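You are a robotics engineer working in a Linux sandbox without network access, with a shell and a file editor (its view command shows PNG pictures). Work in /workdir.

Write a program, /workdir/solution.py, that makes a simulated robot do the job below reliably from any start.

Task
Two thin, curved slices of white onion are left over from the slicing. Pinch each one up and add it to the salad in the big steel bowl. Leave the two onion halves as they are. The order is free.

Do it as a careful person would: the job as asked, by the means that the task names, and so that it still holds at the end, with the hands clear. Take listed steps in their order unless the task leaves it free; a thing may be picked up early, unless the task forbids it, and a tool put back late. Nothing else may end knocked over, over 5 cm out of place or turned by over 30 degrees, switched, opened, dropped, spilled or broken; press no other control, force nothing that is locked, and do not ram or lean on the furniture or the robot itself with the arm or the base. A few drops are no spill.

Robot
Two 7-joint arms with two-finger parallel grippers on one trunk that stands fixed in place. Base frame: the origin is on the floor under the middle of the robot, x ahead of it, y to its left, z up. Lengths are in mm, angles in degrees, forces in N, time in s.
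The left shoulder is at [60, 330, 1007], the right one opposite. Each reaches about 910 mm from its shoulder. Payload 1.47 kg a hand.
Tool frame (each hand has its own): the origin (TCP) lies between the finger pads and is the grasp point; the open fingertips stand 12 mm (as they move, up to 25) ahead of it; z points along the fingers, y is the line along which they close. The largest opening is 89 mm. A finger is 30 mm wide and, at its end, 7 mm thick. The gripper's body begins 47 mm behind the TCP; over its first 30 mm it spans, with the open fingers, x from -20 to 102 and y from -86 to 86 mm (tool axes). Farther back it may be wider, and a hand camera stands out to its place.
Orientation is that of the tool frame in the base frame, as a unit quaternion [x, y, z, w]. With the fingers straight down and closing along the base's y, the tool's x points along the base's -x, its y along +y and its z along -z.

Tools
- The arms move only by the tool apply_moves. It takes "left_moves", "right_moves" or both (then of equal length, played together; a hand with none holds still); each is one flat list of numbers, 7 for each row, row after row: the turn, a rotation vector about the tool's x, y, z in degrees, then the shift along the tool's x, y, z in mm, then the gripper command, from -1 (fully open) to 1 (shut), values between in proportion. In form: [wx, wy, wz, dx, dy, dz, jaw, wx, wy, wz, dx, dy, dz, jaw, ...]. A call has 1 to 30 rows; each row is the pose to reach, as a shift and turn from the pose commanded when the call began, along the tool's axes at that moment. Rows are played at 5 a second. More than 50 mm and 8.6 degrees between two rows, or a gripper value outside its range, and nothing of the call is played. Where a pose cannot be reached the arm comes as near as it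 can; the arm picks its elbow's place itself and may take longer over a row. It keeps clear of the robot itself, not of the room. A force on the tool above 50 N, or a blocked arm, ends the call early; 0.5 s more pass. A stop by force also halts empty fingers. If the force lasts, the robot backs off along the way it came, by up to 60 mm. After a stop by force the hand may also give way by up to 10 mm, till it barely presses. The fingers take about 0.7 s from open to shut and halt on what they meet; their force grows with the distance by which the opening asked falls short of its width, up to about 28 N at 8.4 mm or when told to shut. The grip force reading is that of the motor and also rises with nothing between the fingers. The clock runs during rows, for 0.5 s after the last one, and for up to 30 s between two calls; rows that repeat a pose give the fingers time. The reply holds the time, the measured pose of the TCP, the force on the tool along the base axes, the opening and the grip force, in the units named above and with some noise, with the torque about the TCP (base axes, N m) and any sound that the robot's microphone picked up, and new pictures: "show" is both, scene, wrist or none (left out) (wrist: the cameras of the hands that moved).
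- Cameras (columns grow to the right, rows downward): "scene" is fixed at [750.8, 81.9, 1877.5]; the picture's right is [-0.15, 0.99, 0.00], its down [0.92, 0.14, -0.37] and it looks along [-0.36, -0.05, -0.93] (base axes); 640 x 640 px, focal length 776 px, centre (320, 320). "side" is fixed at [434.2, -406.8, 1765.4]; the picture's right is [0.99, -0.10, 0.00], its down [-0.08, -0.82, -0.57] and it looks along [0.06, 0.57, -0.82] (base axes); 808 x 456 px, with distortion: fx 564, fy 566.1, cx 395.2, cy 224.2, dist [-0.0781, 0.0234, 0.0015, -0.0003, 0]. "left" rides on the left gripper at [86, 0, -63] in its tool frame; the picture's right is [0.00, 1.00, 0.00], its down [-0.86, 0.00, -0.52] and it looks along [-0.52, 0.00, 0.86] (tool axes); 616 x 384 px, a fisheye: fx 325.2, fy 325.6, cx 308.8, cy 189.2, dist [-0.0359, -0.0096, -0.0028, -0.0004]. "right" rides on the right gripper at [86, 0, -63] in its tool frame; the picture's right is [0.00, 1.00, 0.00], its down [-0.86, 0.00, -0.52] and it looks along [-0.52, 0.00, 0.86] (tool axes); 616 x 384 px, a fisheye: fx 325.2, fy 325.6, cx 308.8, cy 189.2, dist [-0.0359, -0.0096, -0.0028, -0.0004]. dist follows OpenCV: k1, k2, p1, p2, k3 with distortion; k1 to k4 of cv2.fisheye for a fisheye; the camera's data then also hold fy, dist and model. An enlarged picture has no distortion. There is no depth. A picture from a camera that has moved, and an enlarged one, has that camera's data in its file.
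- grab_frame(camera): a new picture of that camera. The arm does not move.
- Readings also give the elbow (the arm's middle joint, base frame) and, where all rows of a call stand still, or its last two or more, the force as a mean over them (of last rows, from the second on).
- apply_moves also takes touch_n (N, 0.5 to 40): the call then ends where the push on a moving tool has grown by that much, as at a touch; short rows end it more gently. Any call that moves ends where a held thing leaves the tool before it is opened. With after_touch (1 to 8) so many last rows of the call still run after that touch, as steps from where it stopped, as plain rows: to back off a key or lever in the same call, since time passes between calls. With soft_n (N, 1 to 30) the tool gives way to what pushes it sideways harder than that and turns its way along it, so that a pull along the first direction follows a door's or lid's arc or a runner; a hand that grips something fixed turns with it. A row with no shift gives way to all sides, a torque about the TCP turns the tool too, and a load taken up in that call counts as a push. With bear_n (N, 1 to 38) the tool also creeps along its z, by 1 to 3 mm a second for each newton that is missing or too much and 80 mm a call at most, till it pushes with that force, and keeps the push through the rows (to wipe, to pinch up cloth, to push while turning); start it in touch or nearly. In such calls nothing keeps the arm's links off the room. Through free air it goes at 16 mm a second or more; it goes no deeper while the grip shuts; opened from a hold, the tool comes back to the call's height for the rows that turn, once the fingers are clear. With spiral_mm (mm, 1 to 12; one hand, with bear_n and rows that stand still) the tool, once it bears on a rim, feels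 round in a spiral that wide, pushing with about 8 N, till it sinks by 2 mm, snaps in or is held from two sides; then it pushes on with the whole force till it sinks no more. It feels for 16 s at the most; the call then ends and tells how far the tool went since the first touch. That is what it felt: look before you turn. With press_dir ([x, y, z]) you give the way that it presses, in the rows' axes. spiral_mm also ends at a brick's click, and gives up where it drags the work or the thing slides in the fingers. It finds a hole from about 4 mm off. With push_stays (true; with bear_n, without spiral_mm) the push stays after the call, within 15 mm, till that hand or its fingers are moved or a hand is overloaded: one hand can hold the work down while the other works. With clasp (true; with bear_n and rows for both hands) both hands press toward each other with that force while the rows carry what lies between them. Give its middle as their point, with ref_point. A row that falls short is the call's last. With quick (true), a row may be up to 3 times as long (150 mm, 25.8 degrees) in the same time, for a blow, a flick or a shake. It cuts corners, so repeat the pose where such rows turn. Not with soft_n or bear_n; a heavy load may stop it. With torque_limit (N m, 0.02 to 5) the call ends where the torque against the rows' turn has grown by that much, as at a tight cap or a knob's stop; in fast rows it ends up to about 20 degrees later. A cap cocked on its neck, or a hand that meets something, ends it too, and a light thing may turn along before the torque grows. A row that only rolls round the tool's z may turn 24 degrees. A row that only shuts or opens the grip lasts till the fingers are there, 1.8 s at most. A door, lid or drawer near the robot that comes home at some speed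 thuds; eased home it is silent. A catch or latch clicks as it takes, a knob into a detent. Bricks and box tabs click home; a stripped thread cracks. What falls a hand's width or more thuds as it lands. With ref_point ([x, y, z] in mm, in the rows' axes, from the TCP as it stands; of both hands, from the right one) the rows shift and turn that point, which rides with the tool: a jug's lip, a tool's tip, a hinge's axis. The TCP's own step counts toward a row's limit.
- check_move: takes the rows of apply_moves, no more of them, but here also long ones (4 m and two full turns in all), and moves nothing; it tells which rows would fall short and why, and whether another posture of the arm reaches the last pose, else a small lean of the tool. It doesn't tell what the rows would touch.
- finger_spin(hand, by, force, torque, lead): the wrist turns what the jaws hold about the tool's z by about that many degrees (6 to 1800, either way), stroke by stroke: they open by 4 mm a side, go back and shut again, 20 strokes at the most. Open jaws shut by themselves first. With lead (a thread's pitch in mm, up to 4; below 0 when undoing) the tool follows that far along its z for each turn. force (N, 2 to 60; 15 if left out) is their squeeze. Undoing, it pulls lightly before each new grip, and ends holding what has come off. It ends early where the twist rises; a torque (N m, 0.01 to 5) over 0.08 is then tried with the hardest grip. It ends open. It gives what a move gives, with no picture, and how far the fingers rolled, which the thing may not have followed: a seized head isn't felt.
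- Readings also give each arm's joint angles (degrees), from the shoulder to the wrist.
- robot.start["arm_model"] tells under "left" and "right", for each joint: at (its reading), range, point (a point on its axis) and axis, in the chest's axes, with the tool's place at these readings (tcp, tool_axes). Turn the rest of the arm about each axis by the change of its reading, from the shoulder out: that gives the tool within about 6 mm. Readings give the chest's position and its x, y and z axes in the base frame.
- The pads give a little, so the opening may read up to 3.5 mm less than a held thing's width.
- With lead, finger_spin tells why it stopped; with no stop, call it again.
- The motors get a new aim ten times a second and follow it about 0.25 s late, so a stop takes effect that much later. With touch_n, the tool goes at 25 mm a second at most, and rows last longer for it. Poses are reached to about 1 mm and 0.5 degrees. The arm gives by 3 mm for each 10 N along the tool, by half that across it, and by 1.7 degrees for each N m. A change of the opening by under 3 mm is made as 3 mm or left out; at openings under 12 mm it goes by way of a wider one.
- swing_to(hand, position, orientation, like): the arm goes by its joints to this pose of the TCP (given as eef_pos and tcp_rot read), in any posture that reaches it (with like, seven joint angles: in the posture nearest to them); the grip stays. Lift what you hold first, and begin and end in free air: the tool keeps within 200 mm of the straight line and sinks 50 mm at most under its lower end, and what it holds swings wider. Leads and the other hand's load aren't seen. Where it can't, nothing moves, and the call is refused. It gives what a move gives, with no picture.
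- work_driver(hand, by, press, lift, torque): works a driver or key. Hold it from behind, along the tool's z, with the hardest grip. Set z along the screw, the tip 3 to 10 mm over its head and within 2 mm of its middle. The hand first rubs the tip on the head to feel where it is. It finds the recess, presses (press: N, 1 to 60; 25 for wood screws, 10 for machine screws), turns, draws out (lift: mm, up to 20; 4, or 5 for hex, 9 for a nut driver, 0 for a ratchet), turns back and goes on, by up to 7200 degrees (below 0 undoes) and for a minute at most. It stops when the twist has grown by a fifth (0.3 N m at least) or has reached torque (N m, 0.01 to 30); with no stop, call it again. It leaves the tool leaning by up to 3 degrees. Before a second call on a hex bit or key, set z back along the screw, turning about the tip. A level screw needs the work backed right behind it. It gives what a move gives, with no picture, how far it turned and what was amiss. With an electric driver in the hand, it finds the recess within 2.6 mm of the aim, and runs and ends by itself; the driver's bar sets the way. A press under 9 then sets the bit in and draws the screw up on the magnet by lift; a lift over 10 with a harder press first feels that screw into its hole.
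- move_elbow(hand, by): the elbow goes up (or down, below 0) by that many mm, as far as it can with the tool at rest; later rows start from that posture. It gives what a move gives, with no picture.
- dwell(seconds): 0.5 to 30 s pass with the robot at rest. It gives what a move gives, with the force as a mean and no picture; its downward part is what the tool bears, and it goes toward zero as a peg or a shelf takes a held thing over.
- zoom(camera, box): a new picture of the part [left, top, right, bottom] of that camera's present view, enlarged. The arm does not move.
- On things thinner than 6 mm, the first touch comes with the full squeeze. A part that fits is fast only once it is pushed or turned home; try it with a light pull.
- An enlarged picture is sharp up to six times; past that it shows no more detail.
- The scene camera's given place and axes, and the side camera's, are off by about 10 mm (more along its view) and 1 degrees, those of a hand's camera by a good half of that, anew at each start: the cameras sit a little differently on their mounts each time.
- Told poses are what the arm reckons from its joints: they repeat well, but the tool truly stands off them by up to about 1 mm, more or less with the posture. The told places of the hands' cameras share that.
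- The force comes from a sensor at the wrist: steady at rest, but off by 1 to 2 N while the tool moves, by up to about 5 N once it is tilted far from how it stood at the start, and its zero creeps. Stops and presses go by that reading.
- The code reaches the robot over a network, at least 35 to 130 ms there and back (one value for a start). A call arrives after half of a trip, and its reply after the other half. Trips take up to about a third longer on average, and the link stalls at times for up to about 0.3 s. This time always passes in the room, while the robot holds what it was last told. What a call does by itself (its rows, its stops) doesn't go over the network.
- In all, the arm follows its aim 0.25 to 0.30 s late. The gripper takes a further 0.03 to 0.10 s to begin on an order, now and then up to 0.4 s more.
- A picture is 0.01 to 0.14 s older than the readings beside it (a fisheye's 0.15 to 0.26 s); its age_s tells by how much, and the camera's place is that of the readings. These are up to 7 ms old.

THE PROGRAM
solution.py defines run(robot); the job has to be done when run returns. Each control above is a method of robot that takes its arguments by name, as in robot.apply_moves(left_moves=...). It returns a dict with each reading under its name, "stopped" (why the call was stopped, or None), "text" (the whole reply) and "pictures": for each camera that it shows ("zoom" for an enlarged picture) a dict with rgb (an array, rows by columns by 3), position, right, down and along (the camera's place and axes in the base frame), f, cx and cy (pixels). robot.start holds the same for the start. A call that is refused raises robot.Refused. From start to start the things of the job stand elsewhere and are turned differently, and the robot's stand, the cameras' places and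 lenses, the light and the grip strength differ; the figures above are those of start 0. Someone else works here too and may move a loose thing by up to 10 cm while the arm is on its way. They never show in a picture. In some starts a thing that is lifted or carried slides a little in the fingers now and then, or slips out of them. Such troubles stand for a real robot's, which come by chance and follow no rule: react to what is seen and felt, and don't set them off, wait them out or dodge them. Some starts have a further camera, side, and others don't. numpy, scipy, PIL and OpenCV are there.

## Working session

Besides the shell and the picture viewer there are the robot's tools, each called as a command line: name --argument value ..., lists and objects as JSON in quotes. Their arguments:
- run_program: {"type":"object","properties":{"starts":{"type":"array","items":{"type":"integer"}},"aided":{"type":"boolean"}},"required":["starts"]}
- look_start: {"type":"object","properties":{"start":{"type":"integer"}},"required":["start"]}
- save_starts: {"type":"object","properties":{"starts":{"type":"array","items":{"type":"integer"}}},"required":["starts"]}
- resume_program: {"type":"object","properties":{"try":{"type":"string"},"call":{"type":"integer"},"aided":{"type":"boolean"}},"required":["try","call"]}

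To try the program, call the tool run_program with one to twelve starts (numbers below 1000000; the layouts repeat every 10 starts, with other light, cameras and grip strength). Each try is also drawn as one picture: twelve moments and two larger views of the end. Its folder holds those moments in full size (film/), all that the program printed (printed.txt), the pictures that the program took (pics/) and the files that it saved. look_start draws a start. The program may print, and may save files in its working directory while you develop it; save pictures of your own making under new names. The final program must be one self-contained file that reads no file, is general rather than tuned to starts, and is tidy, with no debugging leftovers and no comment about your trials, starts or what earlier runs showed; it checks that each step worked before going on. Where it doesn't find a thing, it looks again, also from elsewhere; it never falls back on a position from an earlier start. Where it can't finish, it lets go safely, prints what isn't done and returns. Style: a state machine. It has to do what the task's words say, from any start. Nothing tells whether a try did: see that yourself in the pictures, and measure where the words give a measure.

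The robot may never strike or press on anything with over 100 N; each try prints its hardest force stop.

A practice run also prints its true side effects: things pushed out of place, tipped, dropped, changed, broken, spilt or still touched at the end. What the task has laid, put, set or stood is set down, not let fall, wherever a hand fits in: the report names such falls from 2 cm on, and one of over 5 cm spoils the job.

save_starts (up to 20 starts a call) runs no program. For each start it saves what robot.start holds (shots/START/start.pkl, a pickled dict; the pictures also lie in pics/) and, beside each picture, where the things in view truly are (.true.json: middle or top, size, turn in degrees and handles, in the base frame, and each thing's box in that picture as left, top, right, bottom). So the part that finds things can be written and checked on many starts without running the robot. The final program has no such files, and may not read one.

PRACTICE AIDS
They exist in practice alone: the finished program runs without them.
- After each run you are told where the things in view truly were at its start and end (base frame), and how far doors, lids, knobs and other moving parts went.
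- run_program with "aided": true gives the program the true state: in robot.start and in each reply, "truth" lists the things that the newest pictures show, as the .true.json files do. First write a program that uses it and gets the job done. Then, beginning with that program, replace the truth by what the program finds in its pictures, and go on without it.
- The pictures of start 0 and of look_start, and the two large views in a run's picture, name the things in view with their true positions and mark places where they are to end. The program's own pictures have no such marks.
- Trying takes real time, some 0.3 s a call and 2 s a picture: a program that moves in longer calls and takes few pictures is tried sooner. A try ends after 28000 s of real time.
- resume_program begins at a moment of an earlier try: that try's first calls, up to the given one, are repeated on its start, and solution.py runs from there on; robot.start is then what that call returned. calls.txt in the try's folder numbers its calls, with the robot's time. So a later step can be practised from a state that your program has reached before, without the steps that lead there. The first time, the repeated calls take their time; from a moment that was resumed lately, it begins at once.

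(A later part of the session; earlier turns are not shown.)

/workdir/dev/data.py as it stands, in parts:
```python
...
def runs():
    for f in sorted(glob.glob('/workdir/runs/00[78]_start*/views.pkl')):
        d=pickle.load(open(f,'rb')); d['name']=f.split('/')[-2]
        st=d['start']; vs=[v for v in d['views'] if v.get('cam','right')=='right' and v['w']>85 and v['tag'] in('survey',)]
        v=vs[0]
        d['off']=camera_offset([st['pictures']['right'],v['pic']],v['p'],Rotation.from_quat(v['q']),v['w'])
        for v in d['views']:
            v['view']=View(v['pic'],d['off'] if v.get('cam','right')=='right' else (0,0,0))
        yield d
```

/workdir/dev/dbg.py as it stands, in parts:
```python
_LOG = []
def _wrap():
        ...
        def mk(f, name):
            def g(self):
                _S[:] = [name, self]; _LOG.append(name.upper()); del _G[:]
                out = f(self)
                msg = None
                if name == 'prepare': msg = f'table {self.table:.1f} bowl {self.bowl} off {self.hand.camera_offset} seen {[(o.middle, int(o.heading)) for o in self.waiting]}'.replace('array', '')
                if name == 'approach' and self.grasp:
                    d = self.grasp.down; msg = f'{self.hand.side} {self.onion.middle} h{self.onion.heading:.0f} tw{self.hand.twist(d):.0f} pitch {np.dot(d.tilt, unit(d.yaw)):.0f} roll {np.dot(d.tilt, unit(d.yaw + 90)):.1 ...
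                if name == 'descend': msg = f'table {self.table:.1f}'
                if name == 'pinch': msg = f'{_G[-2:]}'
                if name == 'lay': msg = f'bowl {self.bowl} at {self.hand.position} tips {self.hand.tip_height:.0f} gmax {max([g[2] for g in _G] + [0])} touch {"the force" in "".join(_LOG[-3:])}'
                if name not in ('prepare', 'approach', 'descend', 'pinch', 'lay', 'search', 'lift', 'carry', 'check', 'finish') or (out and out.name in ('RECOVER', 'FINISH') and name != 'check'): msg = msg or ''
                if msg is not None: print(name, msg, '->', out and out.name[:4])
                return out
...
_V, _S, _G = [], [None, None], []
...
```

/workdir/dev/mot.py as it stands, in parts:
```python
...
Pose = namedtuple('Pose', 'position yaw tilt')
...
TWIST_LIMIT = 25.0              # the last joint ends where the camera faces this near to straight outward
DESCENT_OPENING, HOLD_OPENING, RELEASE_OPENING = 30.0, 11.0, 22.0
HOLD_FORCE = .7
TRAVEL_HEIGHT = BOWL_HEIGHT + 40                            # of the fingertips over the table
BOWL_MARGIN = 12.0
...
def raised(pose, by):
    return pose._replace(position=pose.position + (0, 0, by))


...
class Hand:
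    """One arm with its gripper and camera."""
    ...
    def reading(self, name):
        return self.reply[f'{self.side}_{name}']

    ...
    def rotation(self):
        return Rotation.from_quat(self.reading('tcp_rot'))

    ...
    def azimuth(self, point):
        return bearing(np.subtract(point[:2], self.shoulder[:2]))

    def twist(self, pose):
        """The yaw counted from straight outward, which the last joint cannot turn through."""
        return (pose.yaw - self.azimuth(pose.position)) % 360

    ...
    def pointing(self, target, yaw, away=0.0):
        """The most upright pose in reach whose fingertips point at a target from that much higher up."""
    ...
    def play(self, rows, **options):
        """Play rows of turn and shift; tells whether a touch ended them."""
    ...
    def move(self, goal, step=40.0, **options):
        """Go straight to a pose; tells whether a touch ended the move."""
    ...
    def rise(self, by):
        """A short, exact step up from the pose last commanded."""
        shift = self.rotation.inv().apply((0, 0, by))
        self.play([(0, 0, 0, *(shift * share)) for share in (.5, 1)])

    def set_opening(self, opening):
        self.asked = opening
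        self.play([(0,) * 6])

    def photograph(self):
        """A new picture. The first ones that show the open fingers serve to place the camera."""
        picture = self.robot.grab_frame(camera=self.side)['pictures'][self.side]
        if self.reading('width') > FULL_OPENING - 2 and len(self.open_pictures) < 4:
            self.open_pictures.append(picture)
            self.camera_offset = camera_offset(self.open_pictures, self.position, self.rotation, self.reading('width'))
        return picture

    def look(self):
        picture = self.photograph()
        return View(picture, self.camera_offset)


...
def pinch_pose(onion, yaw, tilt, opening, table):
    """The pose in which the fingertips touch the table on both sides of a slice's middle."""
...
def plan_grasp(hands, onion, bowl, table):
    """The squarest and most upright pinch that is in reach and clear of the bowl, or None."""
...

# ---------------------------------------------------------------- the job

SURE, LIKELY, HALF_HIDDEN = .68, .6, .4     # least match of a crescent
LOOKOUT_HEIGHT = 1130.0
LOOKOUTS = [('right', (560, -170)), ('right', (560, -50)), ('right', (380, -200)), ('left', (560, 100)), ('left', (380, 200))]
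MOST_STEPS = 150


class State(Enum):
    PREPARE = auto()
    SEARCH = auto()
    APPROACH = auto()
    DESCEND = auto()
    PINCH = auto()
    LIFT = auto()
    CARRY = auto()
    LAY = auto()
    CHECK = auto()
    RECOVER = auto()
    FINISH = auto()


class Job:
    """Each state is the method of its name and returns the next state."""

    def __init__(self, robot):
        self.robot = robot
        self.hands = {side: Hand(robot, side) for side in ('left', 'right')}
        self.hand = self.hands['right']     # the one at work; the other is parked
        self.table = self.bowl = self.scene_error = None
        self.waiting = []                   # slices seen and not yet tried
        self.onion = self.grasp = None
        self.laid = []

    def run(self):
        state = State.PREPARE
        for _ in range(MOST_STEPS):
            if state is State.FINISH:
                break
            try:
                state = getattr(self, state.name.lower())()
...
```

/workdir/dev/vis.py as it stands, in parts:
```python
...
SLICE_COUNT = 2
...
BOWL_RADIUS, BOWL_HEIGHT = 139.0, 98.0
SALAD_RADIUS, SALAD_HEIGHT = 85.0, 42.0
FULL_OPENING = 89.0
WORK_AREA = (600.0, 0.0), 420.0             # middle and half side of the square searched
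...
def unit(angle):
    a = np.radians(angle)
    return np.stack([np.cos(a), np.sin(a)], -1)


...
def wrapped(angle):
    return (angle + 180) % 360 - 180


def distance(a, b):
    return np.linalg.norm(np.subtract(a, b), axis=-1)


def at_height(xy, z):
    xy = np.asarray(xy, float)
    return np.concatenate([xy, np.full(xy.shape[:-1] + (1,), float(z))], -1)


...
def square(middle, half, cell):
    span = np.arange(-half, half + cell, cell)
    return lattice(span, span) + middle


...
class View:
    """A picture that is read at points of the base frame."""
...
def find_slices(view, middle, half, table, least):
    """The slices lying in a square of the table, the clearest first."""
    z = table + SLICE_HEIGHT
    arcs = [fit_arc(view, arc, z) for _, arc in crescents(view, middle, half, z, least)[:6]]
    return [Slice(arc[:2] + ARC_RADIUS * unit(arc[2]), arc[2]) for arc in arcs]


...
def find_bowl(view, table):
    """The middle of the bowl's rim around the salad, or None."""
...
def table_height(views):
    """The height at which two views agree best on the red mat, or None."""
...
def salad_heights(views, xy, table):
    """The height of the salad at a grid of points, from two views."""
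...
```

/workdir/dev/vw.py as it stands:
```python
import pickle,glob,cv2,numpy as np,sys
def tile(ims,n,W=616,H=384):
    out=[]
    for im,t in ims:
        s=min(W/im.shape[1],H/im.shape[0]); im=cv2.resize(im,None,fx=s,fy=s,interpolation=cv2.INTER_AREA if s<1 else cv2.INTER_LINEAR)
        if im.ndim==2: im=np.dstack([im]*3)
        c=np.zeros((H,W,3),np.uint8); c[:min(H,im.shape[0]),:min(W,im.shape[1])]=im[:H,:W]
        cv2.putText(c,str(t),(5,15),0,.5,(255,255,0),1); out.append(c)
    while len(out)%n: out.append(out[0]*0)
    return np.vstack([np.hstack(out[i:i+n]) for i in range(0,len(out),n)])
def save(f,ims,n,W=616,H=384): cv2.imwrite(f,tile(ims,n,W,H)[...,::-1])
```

```bash
cd /workdir; cp dev/mot.py dev/mot_v1.py; python3 - <<'EOF'
s = open('dev/mot.py').read()
head = s[:s.index('# ---------------------------------------------------------------- the job')]
head = head.replace('''DESCENT_OPENING, HOLD_OPENING, RELEASE_OPENING = 30.0, 11.0, 22.0
HOLD_FORCE = .7
''', '''DESCENT_OPENING, LOOSE_OPENING, HOLD_OPENING, RELEASE_OPENING = 30.0, 17.0, 11.0, 22.0
PINCH_FORCE, HOLD_FORCE = .6, .22                           # least grip force to lift a slice, and to count it as held
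PINCH_GAP = 1.3                                             # of the TCP over where the fingertips touch the table
''')
head = head.replace('''    def set_opening(self, opening):
        self.asked = opening
        self.play([(0,) * 6])
''', '''    def level(self, height):
        """Bring the TCP to within half a millimetre of a height; tells whether that worked."""
        for _ in range(10):
            if abs(height - self.position[2]) < .45:
                return True
            self.rise(.6 * (height - self.position[2]))
        return False

    def set_opening(self, opening):
        self.asked = opening
        self.play([(0,) * 6])

    def grip_force(self):
        """The mean of a few readings, since one is about as noisy as the grip is light."""
        forces = []
        for _ in range(4):
            self.play([(0,) * 6])
            forces.append(self.reading('grip_force'))
        return np.mean(forces)
''')
job = '''# ---------------------------------------------------------------- the job

SURE, LIKELY, HALF_HIDDEN = .68, .6, .4     # least match of a crescent
LOOKOUT_HEIGHT = 1130.0
LOOKOUTS = [('right', (560, -170)), ('right', (560, -50)), ('right', (380, -200)), ('left', (560, 100)), ('left', (380, 200))]
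MOST_STEPS = 120


class State(Enum):
    SURVEY = auto()
    SEARCH = auto()
    APPROACH = auto()
    DESCEND = auto()
    PINCH = auto()
    LIFT = auto()
    CARRY = auto()
    LAY = auto()
    CHECK = auto()
    RECOVER = auto()
    FINISH = auto()


class Job:
    """Each state is the method of its name and returns the next state."""

    def __init__(self, robot):
        self.robot = robot
        self.hands = {side: Hand(robot, side) for side in ('left', 'right')}
        self.hand = self.hands['right']     # the one at work; the other is parked
        self.table = self.bowl = self.scene_error = None
        self.waiting = []                   # slices seen and not yet tried
        self.onion = self.grasp = self.pinch_height = None
        self.holding = False
        self.bowl_views = []
        self.laid = []

    def run(self):
        state = State.SURVEY
        for _ in range(MOST_STEPS):
            if state is State.FINISH:
                break
            try:
                state = getattr(self, state.name.lower())()
            except (Slipped, Blocked, self.robot.Refused) as trouble:
                print(f'{state.name}: {trouble}')
                self.holding &= not isinstance(trouble, Slipped)
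                state = State.RECOVER
        self.finish()

    # ---- helpers

    def park(self, hand):
        position = hand.shoulder + (220, 90 * hand.outward, 220)
        hand.move(Pose(position, hand.azimuth(position) + 50 * hand.outward, (0, 0)))

    def use(self, hand):
        if hand is not self.hand:
            self.park(self.hand)
            self.hand = hand

    def photograph_from(self, side, xy):
        self.use(self.hands[side])
        self.hand.move(Pose(at_height(xy, LOOKOUT_HEIGHT), 15 * self.hand.outward, (0, 0)))
        return self.hand.photograph()

    def withdraw(self):
        """Up to where the hand passes over the bowl."""
        hand = self.hand
        if hand.tip_height < self.table + TRAVEL_HEIGHT - 20:
            hand.rise(15)
            pose = hand.pose
            tips = at_height((pose.position + hand.rotation.apply((0, 0, 24)))[:2], self.table)
            hand.move(hand.pointing(tips, pose.yaw, TRAVEL_HEIGHT))

    def update_bowl(self, view):
        """Find the bowl in a hand's view, else with the scene camera; tells whether it was seen."""
        bowl = find_bowl(view, self.table)
        if bowl is None:
            bowl = find_bowl(View(self.robot.grab_frame(camera='scene')['pictures']['scene']), self.table)
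            if bowl is None:
                return False
            bowl = bowl - self.scene_error
            if distance(bowl, self.bowl) < 25:
                return True
        self.bowl = bowl
        return True

    def slices_in(self, view, middle, half, least):
        found = find_slices(view, middle, half, self.table, least)
        return [onion for onion in found if distance(onion.middle, self.bowl) > BOWL_RADIUS - 30]

    def inspect_bowl(self):
        """Look into the bowl from two places over it; tells whether it was found under the hand."""
        hand = self.hand
        for _ in range(3):
            bowl = self.bowl
            yaw = hand.azimuth(bowl) + np.clip(hand.twist(hand.pose), 90, 270)
            targets = at_height([bowl + 25 * unit(yaw) + aside * unit(yaw + 90) for aside in (-25, 25)], self.table + SALAD_HEIGHT)
            posts = [hand.pointing(target, yaw, TRAVEL_HEIGHT - SALAD_HEIGHT + 10) for target in targets]
            self.bowl_views = []
            for post in sorted(posts, key=lambda post: distance(post.position, hand.position)):
                hand.move(post, step=30)
                self.bowl_views.append(hand.look())
            if self.update_bowl(self.bowl_views[-1]) and distance(self.bowl, bowl) < 20:
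                return True
        return False

    # ---- states

    def survey(self):
        self.park(self.hands['left'])
        pictures = [self.photograph_from(*lookout) for lookout in LOOKOUTS[:2]]
        views = [View(picture, self.hand.camera_offset) for picture in pictures]
        self.table = table_height(views)
        start = self.robot.start['pictures']
        self.bowl = find_bowl(View(start['right'], self.hand.camera_offset), self.table)
        self.scene_error = find_bowl(View(start['scene']), self.table) - self.bowl
        for view in views:
            for onion in self.slices_in(view, *WORK_AREA, SURE):
                if all(distance(onion.middle, other.middle) > 25 for other in self.waiting):
                    self.waiting.append(onion)
        return State.SEARCH

    def search(self):
        for lookout in LOOKOUTS:
            if self.waiting:
                break
            picture = self.photograph_from(*lookout)
            self.waiting = self.slices_in(View(picture, self.hand.camera_offset), *WORK_AREA, SURE)
        if not self.waiting:
            return State.FINISH
        self.onion = self.waiting.pop(0)
        return State.APPROACH

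    def approach(self):
        for _ in range(4):
            grasp = plan_grasp(self.hands.values(), self.onion, self.bowl, self.table)
            if grasp is None:
                return State.SEARCH
            self.use(grasp.hand)
            self.hand.asked = FULL_OPENING
            self.hand.move(grasp.above)
            view = self.hand.look()
            self.update_bowl(view)
            found = self.slices_in(view, self.onion.middle, 160, SURE)
            if not found:
                return State.SEARCH
            self.onion = min(found, key=lambda onion: distance(onion.middle, self.onion.middle))
            self.grasp = plan_grasp([self.hand], self.onion, self.bowl, self.table)
            if (self.grasp and distance(self.grasp.above.position, grasp.above.position) < 25
                    and abs(wrapped(self.grasp.above.yaw - grasp.above.yaw)) < 25):
                return State.DESCEND
        return State.SEARCH

    def aim(self):
        """The pinch pose for the slice as the hand sees it from close by, or None if it lies otherwise by now."""
        _, _, down, opening = self.grasp
        for onion in find_slices(self.hand.look(), self.onion.middle, 50, self.table, HALF_HIDDEN):
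            if distance(onion.middle, self.onion.middle) < 20 and abs(wrapped(onion.heading - self.onion.heading)) < 15:
                return pinch_pose(onion, down.yaw, down.tilt, opening, self.table)
        return None

    def descend(self):
        hand = self.hand
        hand.asked = self.grasp.opening
        if hand.move(raised(self.grasp.down, 20), step=20, touch_n=5):
            return State.RECOVER
        down = self.aim()
        for _ in range(3):
            if (down is None or hand.move(raised(down, 10), step=5, touch_n=3)
                    or not hand.move(raised(down, -12), step=2, touch_n=2.5) or abs(hand.tip_height - self.table) > 10):
                break
            self.table, touched = hand.tip_height, hand.position
            self.pinch_height = touched[2] + PINCH_GAP
            hand.rise(PINCH_GAP)
            down = self.aim()
            if down is not None:
                error = (down.position - touched)[:2]
                if abs(error @ unit(down.yaw)) < 5 and abs(error @ unit(down.yaw + 90)) < 3:
                    return State.PINCH
            hand.rise(8)
        return State.RECOVER

    def pinch(self):
        """Close by a millimetre more each time till the pads just hold: a hard grip would crush the slice.
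        The fingertips must neither drag on the table, which tightens the grip, nor ride up on the slice."""
        hand = self.hand
        for opening in range(13, 6, -1):
            if not hand.level(self.pinch_height):
                break
            hand.set_opening(opening)
            if hand.grip_force() > PINCH_FORCE:
                self.holding = True
                return State.LIFT
            hand.set_opening(LOOSE_OPENING)
        hand.set_opening(DESCENT_OPENING)
        return State.RECOVER

    def lift(self):
        hand = self.hand
        hand.rise(10)
        if hand.grip_force() < HOLD_FORCE:
            hand.set_opening(DESCENT_OPENING)
            self.holding = False
            return State.RECOVER
        hand.move(self.grasp.above, step=25)
        return State.CARRY

    def carry(self):
        return State.LAY if self.inspect_bowl() else State.FINISH

    def lay(self):
        hand, yaw = self.hand, self.hand.pose.yaw
        xy = square(self.bowl, 70, 1.5)
        heights = salad_heights(self.bowl_views, xy, self.table)

        def under(spot):
            return heights[(abs((xy - spot) @ unit(yaw)) < 32) & (abs((xy - spot) @ unit(yaw + 90)) < 14)]

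        def cost(spot):
            crowding = sum(max(0, 30 - distance(spot, other)) for other in self.laid)
            return np.percentile(under(spot), 97) - np.median(under(spot)) + crowding + distance(spot, self.bowl) / 8

        spot = min((self.bowl + a * unit(yaw) + b * unit(yaw + 90)
                    for a, b in product(range(-5, 16, 5), range(-30, 31, 5))), key=cost)
        low = hand.pointing(at_height(spot, np.percentile(under(spot), 97) + 4), yaw)
        if not hand.move(raised(low, 20), step=15, touch_n=4):
            hand.move(low, step=2, touch_n=2)
        hand.set_opening(RELEASE_OPENING)
        self.holding = False
        self.laid.append(spot)
        hand.rise(25)
        return State.CHECK

    def check(self):
        self.withdraw()
        self.hand.asked = FULL_OPENING
        self.inspect_bowl()
        return State.FINISH if len(self.laid) == SLICE_COUNT else State.SEARCH

    def recover(self):
        self.withdraw()
        self.hand.set_opening(FULL_OPENING)
        self.waiting = []
        return State.SEARCH

    def finish(self):
        self.withdraw()
        self.park(self.hand)
        print(f'{len(self.laid)} of {SLICE_COUNT} slices laid')


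def run(robot):
    Job(robot).run()
'''
open('dev/mot.py', 'w').write(head + job)
d = open('dev/dbg.py').read().replace("'prepare'", "'survey'")
d = d.replace("if name == 'pinch': msg = f'{_G[-2:]}'", "if name == 'pinch': msg = f'h{self.hand.position[2] - self.pinch_height + PINCH_GAP:.1f} ' + ' '.join(f'{a}:{np.mean([g[2] for g in _G if g[0] == a]):.1f}' for a in dict.fromkeys(g[0] for g in _G))")
d = d.replace('''gmax {max([g[2] for g in _G] + [0])} touch {"the force" in "".join(_LOG[-3:])}''', '''g {[g[2] for g in _G][-3:]} touch {"stopped" in "".join(_LOG[-4:])}''')
d = d.replace("at {self.hand.position} tips {self.hand.tip_height:.0f}", "at {self.hand.position[:2]} tips {self.hand.tip_height - 25:.0f}")
open('dev/dbg.py', 'w').write(d)
EOF
cat > dev/build.sh <<'EOF'
#!/bin/bash
cd /workdir; cat dev/vis.py dev/mot.py > dev/sol.py
if [ "$1" = final ]; then cp dev/sol.py solution.py; else cat dev/sol.py dev/dbg.py > solution.py; fi
python3 -m py_compile solution.py && wc -l solution.py
EOF
chmod +x dev/build.sh; dev/build.sh
```

```text
783 solution.py
```

run_program --starts '[0,1,6]'

```text
start 0: the program ran to its end; ended at 136 s after 106 calls; force stops 0; side effects: none; picture: runs/016_start0/film.png
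truly, at the start (base frame, mm): slice of onion middle [686.0, -123.0, 883.0], turned 59.0 degrees; big steel salad bowl middle [490.0, 170.0, 929.0], turned -90.0 degrees; slice of onion middle [686.0, -30.0, 883.0], turned -32.0 degrees; slice of tomato middle [415.0, 174.0, 921.0], turned -80.0 degrees; slice of tomato middle [424.0, 175.0, 916.0], turned -90.0 degrees; strip of chilli middle [415.0, 124.0, 918.0], turned -78.0 degrees; slice of tomato middle [437.0, 92.0, 926.0], turned -90.0 degrees; pinch of chopped herbs middle [413.0, 160.0, 917.0], turned -88.0 degrees; slice of tomato middle [459.0, 197.0, 919.0], turned -89.0 degrees; slice of tomato middle [445.0, 169.0, 910.0], turned -90.0 degrees; slice of tomato middle [443.0, 118.0, 914.0], turned -92.0 degrees; pinch of chopped herbs middle [423.0, 206.0, 915.0], turned -91.0 degrees; slice of tomato middle [465.0, 129.0, 917.0], turned -91.0 degrees; slice of tomato middle [456.0, 207.0, 911.0], turned -89.0 degrees; pinch of chopped herbs middle [434.0, 126.0, 903.0], turned -90.0 degrees; strip of chilli middle [477.0, 219.0, 916.0], turned -74.0 degrees
truly, at the end (base frame, mm): slice of onion middle [460.0, 182.0, 920.0], turned 81.0 degrees; big steel salad bowl middle [490.0, 170.0, 929.0], turned -90.0 degrees; slice of onion middle [514.0, 170.0, 926.0], turned -12.0 degrees; pinch of chopped herbs middle [444.0, 226.0, 910.0], turned -89.0 degrees; slice of tomato middle [480.0, 234.0, 918.0], turned -89.0 degrees; pinch of chopped herbs middle [423.0, 206.0, 915.0], turned -91.0 degrees; slice of tomato middle [447.0, 211.0, 911.0], turned -81.0 degrees; slice of tomato middle [487.0, 242.0, 915.0], turned -88.0 degrees; slice of tomato middle [416.0, 173.0, 921.0], turned -78.0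 degrees; strip of chilli middle [476.0, 219.0, 916.0], turned -77.0 degrees; slice of tomato middle [423.0, 174.0, 916.0], turned -88.0 degrees; slice of tomato middle [460.0, 198.0, 917.0], turned -88.0 degrees; slice of tomato middle [485.0, 215.0, 910.0], turned -90.0 degrees; strip of chilli middle [485.0, 208.0, 914.0], turned -92.0 degrees; pinch of chopped herbs middle [467.0, 208.0, 903.0], turned -90.0 degrees; strip of chilli middle [521.0, 238.0, 917.0], turned -85.0 degrees
truly, parts that move: top drawer slides from 0 (shut) to 475 (open) mm: 0 at the start, 0 to 0 on the way, 0 at the end
survey table 885.1 bowl [486.3 168.3] off [ 2.7 -3.3  8.5] seen [(([ 687.8, -134.3]), 296), (([673.5, -35.7]), 210)] -> SEAR
approach right [ 691.4 -132.4] h299 tw192 pitch 0 roll 0.0 w30 cl153 -> DESC
descend table 881.7 -> PINC
pinch h1.6 13:0.0 12:0.1 11:0.6 -> LIFT
lay bowl [484.3 172.7] at [470.9 179.8] tips 921 g [0.5, 0.5] touch False -> CHEC
approach right [677.1 -34.4] h211 tw95 pitch 0 roll 0.0 w30 cl65 -> DESC
descend table 881.5 -> PINC
pinch h1.2 13:0.0 12:0.1 11:1.2 -> LIFT
lay bowl [504. 166.] at [508.1 163.1] tips 923 g [1.2, 1.4] touch True -> CHEC
2 of 2 slices laid

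start 1: the program ran to its end; ended at 125 s after 104 calls; force stops 0; side effects: none; picture: runs/016_start1/film.png
truly, at the start (base frame, mm): slice of onion middle [690.0, -100.0, 883.0], turned -90.0 degrees; big steel salad bowl middle [467.0, 176.0, 929.0], turned 8.0 degrees; slice of onion middle [690.0, -20.0, 883.0], turned -90.0 degrees; slice of tomato middle [405.0, 157.0, 919.0], turned 10.0 degrees; strip of chilli middle [395.0, 197.0, 917.0], turned 13.0 degrees; strip of chilli middle [410.0, 189.0, 919.0], turned 17.0 degrees; slice of tomato middle [396.0, 163.0, 915.0], turned 10.0 degrees; strip of chilli middle [399.0, 203.0, 916.0], turned 16.0 degrees; strip of chilli middle [420.0, 156.0, 916.0], turned 24.0 degrees; strip of chilli middle [418.0, 198.0, 917.0], turned 1.0 degrees; strip of chilli middle [436.0, 193.0, 917.0], turned 9.0 degrees; strip of chilli middle [430.0, 166.0, 914.0], turned 6.0 degrees; slice of tomato middle [405.0, 195.0, 911.0], turned 5.0 degrees; slice of tomato middle [444.0, 142.0, 919.0], turned 9.0 degrees; strip of chilli middle [445.0, 192.0, 917.0], turned 19.0 degrees; slice of tomato middle [423.0, 165.0, 910.0], turned 8.0 degrees
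truly, at the end (base frame, mm): slice of onion middle [566.0, 51.0, 882.0], turned -44.0 degrees; big steel salad bowl middle [467.0, 176.0, 929.0], turned 8.0 degrees; slice of onion middle [473.0, 186.0, 921.0], turned -59.0 degrees; slice of tomato middle [422.0, 224.0, 912.0], turned 8.0 degrees; strip of chilli middle [399.0, 203.0, 916.0], turned 16.0 degrees; strip of chilli middle [395.0, 197.0, 917.0], turned 13.0 degrees; pinch of chopped herbs middle [416.0, 228.0, 903.0], turned 8.0 degrees; strip of chilli middle [418.0, 198.0, 917.0], turned 1.0 degrees; strip of chilli middle [410.0, 189.0, 919.0], turned 17.0 degrees; slice of tomato middle [405.0, 195.0, 911.0], turned 5.0 degrees; pinch of chopped herbs middle [450.0, 240.0, 903.0], turned 8.0 degrees; slice of tomato middle [469.0, 235.0, 911.0], turned 8.0 degrees; pinch of chopped herbs middle [401.0, 199.0, 903.0], turned 8.0 degrees; strip of chilli middle [436.0, 193.0, 917.0], turned 9.0 degrees; slice of tomato middle [430.0, 191.0, 912.0], turned 8.0 degrees; pinch of chopped herbs middle [439.0, 210.0, 903.0], turned 8.0 degrees
truly, parts that move: top drawer slides from 0 (shut) to 475 (open) mm: 0 at the start, 0 to 0 on the way, 0 at the end
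survey table 887.3 bowl [464.8 171.9] off [-2.  -2.3 -4.4] seen [(([677.3, -17.7]), 152), (([677.9, -94.5]), 148)] -> SEAR
approach right [680.6 -13.9] h152 tw216 pitch 0 roll 0.0 w30 cl73 -> DESC
descend table 882.4 -> PINC
pinch h1.0 13:0.1 12:0.0 11:0.2 10:1.5 -> LIFT
lay bowl [468.5 189.9] at [463.2 190.4] tips 924 g [2.0, 2.0] touch False -> CHEC
approach right [680.3 -95.6] h150 tw219 pitch 0 roll 0.0 w30 cl134 -> DESC
descend table 882.4 -> PINC
pinch h1.1 13:0.1 12:0.6 11:1.8 -> LIFT
lay bowl [459.9 171.2] at [444.9 155.6] tips 929 g [0.1, 0.2] touch False -> CHEC
2 of 2 slices laid

start 6: the program ran to its end; ended at 144 s after 122 calls; force stops 0; side effects: none; picture: runs/016_start6/film.png
truly, at the start (base frame, mm): slice of onion middle [721.0, -236.0, 883.0], turned 171.0 degrees; big steel salad bowl middle [523.0, 53.0, 929.0], turned 87.0 degrees; slice of onion middle [749.0, -72.0, 883.0], turned -106.0 degrees; slice of tomato middle [465.0, 67.0, 911.0], turned 87.0 degrees; strip of chilli middle [493.0, 81.0, 922.0], turned 87.0 degrees; slice of tomato middle [467.0, 19.0, 912.0], turned 87.0 degrees; pinch of chopped herbs middle [457.0, 49.0, 903.0], turned 87.0 degrees; pinch of chopped herbs middle [462.0, 88.0, 903.0], turned 87.0 degrees; slice of tomato middle [495.0, 67.0, 916.0], turned 87.0 degrees; pinch of chopped herbs middle [462.0, 14.0, 903.0], turned 87.0 degrees; strip of chilli middle [492.0, 9.0, 917.0], turned 79.0 degrees; strip of chilli middle [483.0, -8.0, 916.0], turned 95.0 degrees; strip of chilli middle [500.0, 26.0, 917.0], turned 87.0 degrees; strip of chilli middle [503.0, 34.0, 917.0], turned 98.0 degrees; strip of chilli middle [488.0, -14.0, 918.0], turned 91.0 degrees; strip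 of chilli middle [499.0, 0.0, 919.0], turned 96.0 degrees
truly, at the end (base frame, mm): slice of onion middle [500.0, 48.0, 926.0], turned 149.0 degrees; big steel salad bowl middle [523.0, 53.0, 929.0], turned 87.0 degrees; slice of onion middle [539.0, 43.0, 922.0], turned -88.0 degrees
truly, parts that move: top drawer slides from 0 (shut) to 475 (open) mm: 0 at the start, 0 to 0 on the way, 0 at the end
survey table 883.9 bowl [517.3  50.3] off [-1.3  7.2 -1.1] seen [(([ 722.8, -226.7]), 51), (([735.5, -65.6]), 135)] -> SEAR
approach right [ 725.9 -227.4] h51 tw312 pitch 0 roll 0.0 w30 cl106 -> DESC
descend table 881.3 -> PINC
pinch h1.0 13:0.0 12:0.1 11:1.0 -> LIFT
lay bowl [517.5  65.7] at [505.7  55.7] tips 925 g [0.9, 0.9] touch False -> CHEC
approach right [742.7 -61.4] h136 tw204 pitch -10 roll -0.0 w30 cl30 -> DESC
descend table 881.0 -> PINC
pinch h1.3 13:0.0 12:0.1 11:0.1 10:0.1 9:0.1 8:3.2 -> LIFT
lay bowl [529.1  55.4] at [535.8  57.8] tips 928 g [2.7, 2.9] touch False -> CHEC
2 of 2 slices laid
```

```bash
cd /workdir; tail -42 runs/016_start1/log.txt | cut -c1-150; cat dev/vv.py
```

```text
  t81.3 r n13 [682.9, -91.8, 906.5] F[-0.1, -0.4, 0.3] ask30 w30.0 g0.0 j7 -45.0 stopped in row 8 (right hand):
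  t82.3 r n2 [682.9, -92.0, 907.4] F[0.2, -0.4, -0.4] ask30 w30.0 g0.2 j7 -45.0 
PINCH
  t83.4 r n1 [683.0, -91.9, 907.6] F[0.2, -0.2, -0.4] ask13 w12.8 g0.0 j7 -45.0 
  t84.2 r n1 [683.0, -91.9, 907.6] F[0.2, -0.2, -0.3] ask13 w12.8 g0.1 j7 -45.0 
  t85.0 r n1 [683.0, -92.0, 907.6] F[0.1, -0.2, -0.2] ask13 w12.8 g0.1 j7 -45.0 
  t85.8 r n1 [683.0, -92.0, 907.6] F[0.2, -0.3, -0.4] ask13 w12.8 g0.0 j7 -45.0 
  t86.6 r n1 [683.0, -91.9, 907.6] F[0.2, -0.3, -0.3] ask13 w12.8 g0.1 j7 -45.0 
  t87.4 r n1 [683.0, -91.9, 907.6] F[0.1, -0.4, -0.3] ask17 w16.8 g0.0 j7 -45.0 
  t88.4 r n1 [683.0, -91.9, 907.6] F[0.2, -0.4, -0.3] ask12 w12.0 g0.8 j7 -45.0 
  t89.2 r n1 [683.0, -91.9, 907.6] F[0.2, -0.5, -0.2] ask12 w12.0 g0.5 j7 -45.0 
  t90.0 r n1 [683.0, -91.9, 907.6] F[0.3, -0.3, -0.3] ask12 w12.0 g0.7 j7 -45.0 
  t90.8 r n1 [683.0, -91.9, 907.6] F[0.2, -0.4, -0.4] ask12 w12.0 g0.6 j7 -45.0 
  t91.6 r n1 [683.0, -91.9, 907.6] F[0.4, -0.4, -0.3] ask12 w12.0 g0.2 j7 -45.0 
  t92.6 r n1 [683.0, -91.9, 907.6] F[0.2, -0.4, -0.3] ask17 w17.2 g0.0 j7 -45.0 
  t93.6 r n1 [683.0, -92.0, 907.6] F[0.0, -0.2, -0.4] ask11 w12.0 g1.8 j7 -45.0 
  t94.4 r n1 [683.0, -91.9, 907.6] F[0.2, -0.5, -0.5] ask11 w12.0 g1.8 j7 -45.0 
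  t95.2 r n1 [683.0, -92.0, 907.6] F[0.1, -0.3, -0.3] ask11 w12.0 g1.6 j7 -45.0 
  t96.0 r n1 [683.0, -91.9, 907.6] F[0.2, -0.3, -0.4] ask11 w12.0 g2.0 j7 -45.0 
  t96.8 r n1 [683.0, -91.9, 907.6] F[0.1, -0.4, -0.2] ask11 w12.0 g1.6 j7 -45.0 
LIFT
  t97.8 r n2 [683.4, -92.5, 918.1] F[0.3, 0.2, -0.2] ask11 w12.0 g2.0 j7 -44.9 
  t98.7 r n1 [683.3, -92.4, 917.9] F[0.3, -0.2, -0.2] ask11 w12.0 g1.7 j7 -44.9 
  t99.5 r n1 [683.3, -92.4, 917.9] F[0.0, -0.3, -0.2] ask11 w12.0 g1.5 j7 -44.9 
  t100.3 r n1 [683.2, -92.4, 917.9] F[0.2, -0.2, -0.2] ask11 w12.0 g1.2 j7 -44.9 
  t101.1 r n1 [683.3, -92.4, 917.9] F[0.1, -0.3, -0.1] ask11 w12.0 g1.6 j7 -44.9 
  t103.1 r n7 [674.9, -97.5, 1045.4] F[0.1, -0.2, -0.4] ask11 w11.5 g1.2 j7 -43.3 
CARRY
  t106.1 r n12 [489.3, 150.0, 1053.1] F[-0.4, -0.4, -0.4] ask11 w11.2 g0.0 j7 -43.5 
  t107.4 r n3 [439.5, 149.7, 1054.5] F[0.1, -0.4, -0.2] ask11 w11.2 g0.0 j7 -41.6 
LAY
  t111.7 r n7 [445.3, 156.4, 973.2] F[-0.1, -0.2, -0.4] ask11 w11.2 g0.1 j7 -41.7 
  t114.7 r n12 [445.2, 156.0, 953.0] F[0.2, -0.1, -0.4] ask11 w11.2 g0.2 j7 -41.7 
  t115.7 r n1 [445.2, 156.0, 952.9] F[0.1, -0.2, -0.5] ask22 w22.1 g0.0 j7 -41.7 
  t116.7 r n2 [444.9, 155.6, 978.6] F[0.5, 0.0, 0.0] ask22 w22.1 g0.0 j7 -41.5 
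CHECK
  t117.7 r n2 [444.8, 155.2, 992.9] F[0.1, -0.3, -0.2] ask22 w22.1 g0.0 j7 -41.4 
  t118.9 r n3 [445.2, 155.1, 1045.3] F[-0.2, -0.4, -0.2] ask22 w22.1 g0.1 j7 -41.2 
  t119.9 r n2 [434.8, 145.8, 1055.2] F[0.2, 0.1, -0.1] ask89 w88.8 g0.0 j7 -40.6 
  t121.2 r n3 [485.6, 146.4, 1054.2] F[-0.1, -0.3, -0.2] ask89 w88.8 g0.1 j7 -44.3 
FINISH
  t125.3 r n17 [279.7, -421.2, 1226.4] F[0.1, -0.5, -0.2] ask89 w88.8 g0.1 j7 -94.7 
import pickle,sys
from vw import save
V=pickle.load(open(f'/workdir/runs/{sys.argv[1]}/views.pkl','rb'))
sel=[int(a) for a in sys.argv[2:]] or range(len(V))
save('/workdir/v/a.png',[(V[i]['pic']['rgb'],f"{i} {V[i]['state']} t{V[i]['t']}") for i in sel],3,554,346)
```

```bash
cd /workdir/dev; python3 vv.py 016_start1 5 6 7 8 12 13 14 15 11
```

```text
(no output)
```

View /workdir/v/a.png

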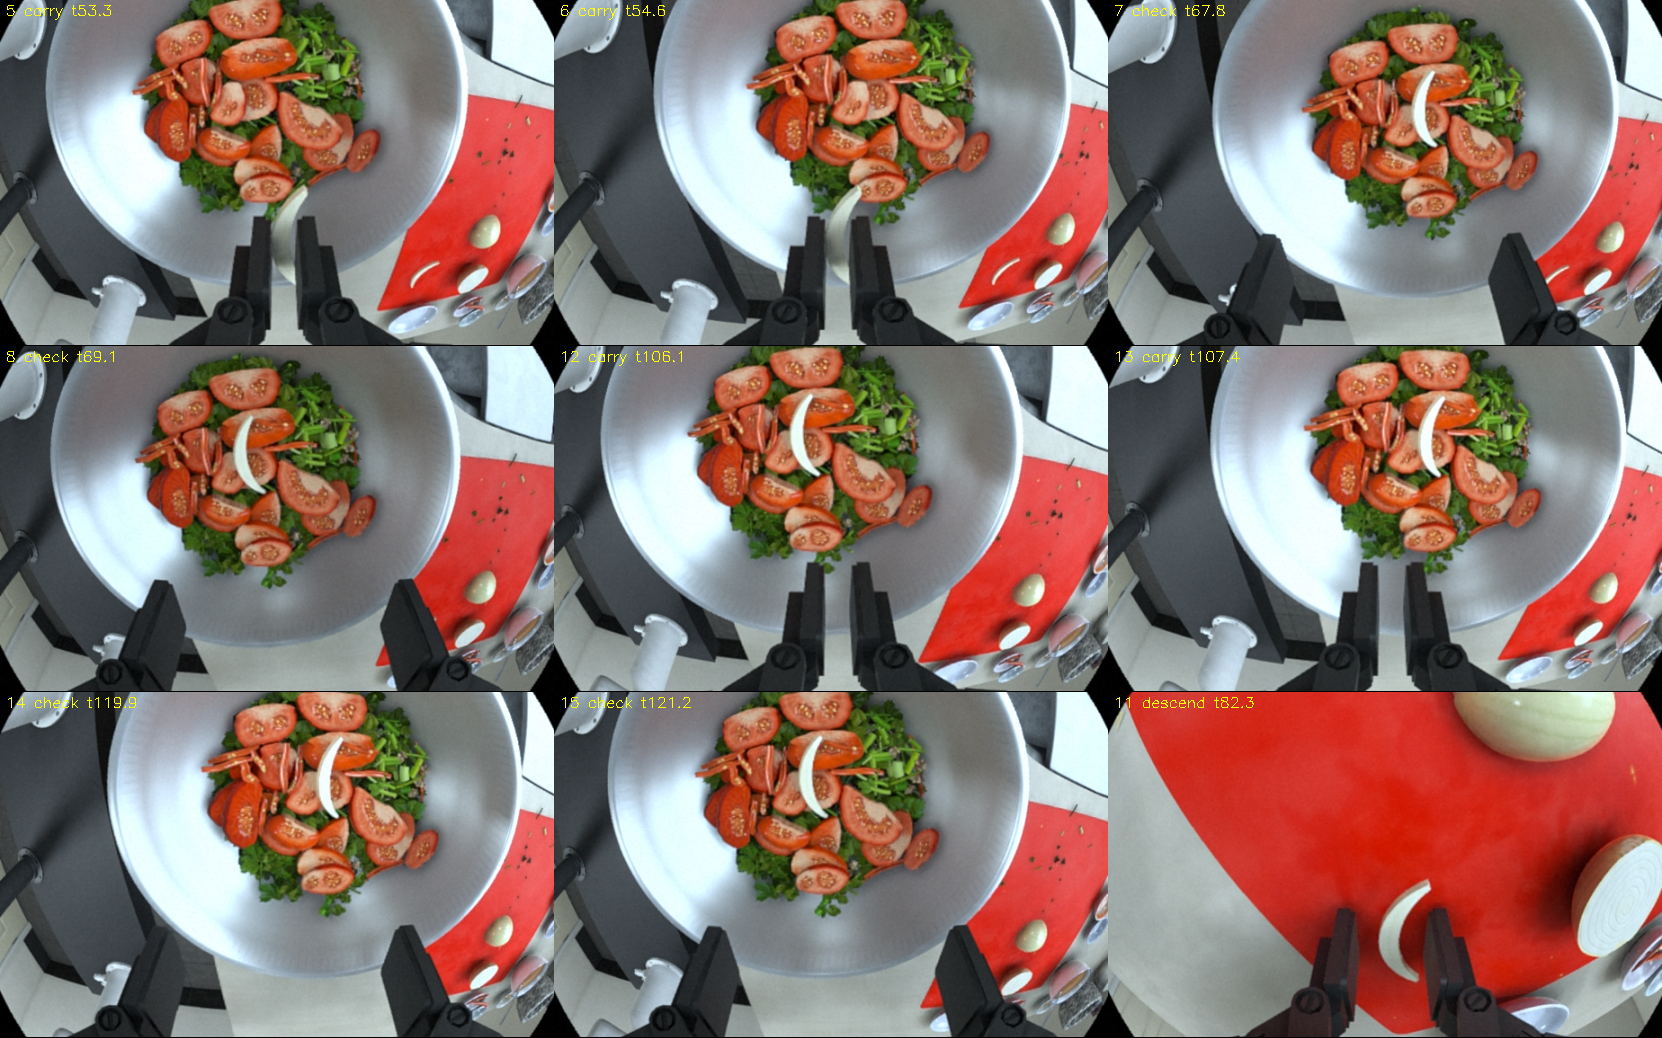

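```bash
cd /workdir; cat > dev/e12.py <<'EOF'

def run(robot):
    import pickle
    J = Job(robot); J.survey(); H = J.hand
    play = Hand.play; Z = []; L = []; P = []
    def p2(self, rows, **o):
        try: t = play(self, rows, **o)
        except Slipped: Z.append('slip'); return False
        return t
    Hand.play = p2
    def zoom(tag):
        P.append((tag, robot.zoom(camera=H.side, box=[249, 185, 369, 335])['pictures']['zoom']['rgb']))
    for k, onion in enumerate(list(J.waiting)):
        J.onion = onion
        if J.approach() is State.DESCEND and J.descend() is State.PINCH:
            H = J.hand; z0 = J.pinch_height - PINCH_GAP
            J.pinch_height = z0 + (.7, 1.5)[k % 2]
            if J.pinch() is not State.LIFT: J.withdraw(); continue
            out = [f'h{H.position[2] - z0:.1f} F{H.reading("force")[2]} ask{H.asked} g{H.grip_force():.1f} |']
            zoom(f'{k} closed')
            H.rise(45); zoom(f'{k} lifted'); del Z[:]
            for i in range(10):
                g = H.grip_force(); out.append(f'{g:.1f}/{H.reading("width")}')
                if g < .15: break
                H.play([(0, 0, 0, 0, y, z) for y, z in [(25, -10), (50, -25), (25, -40), (0, -25), (-25, -10), (-50, 0), (-25, 0), (0, 0), (0, 0)]])
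                if i == 1: zoom(f'{k} moved')
            zoom(f'{k} end')
            L.append(' '.join(out + Z))
            H.rise(-35); H.set_opening(30)
        J.withdraw()
    open('log.txt', 'w').write('\n'.join(L)); pickle.dump(P, open('zooms.pkl', 'wb'))
EOF
cat dev/vis.py dev/mot.py dev/e12.py > solution.py
```

```text
(no output)
```

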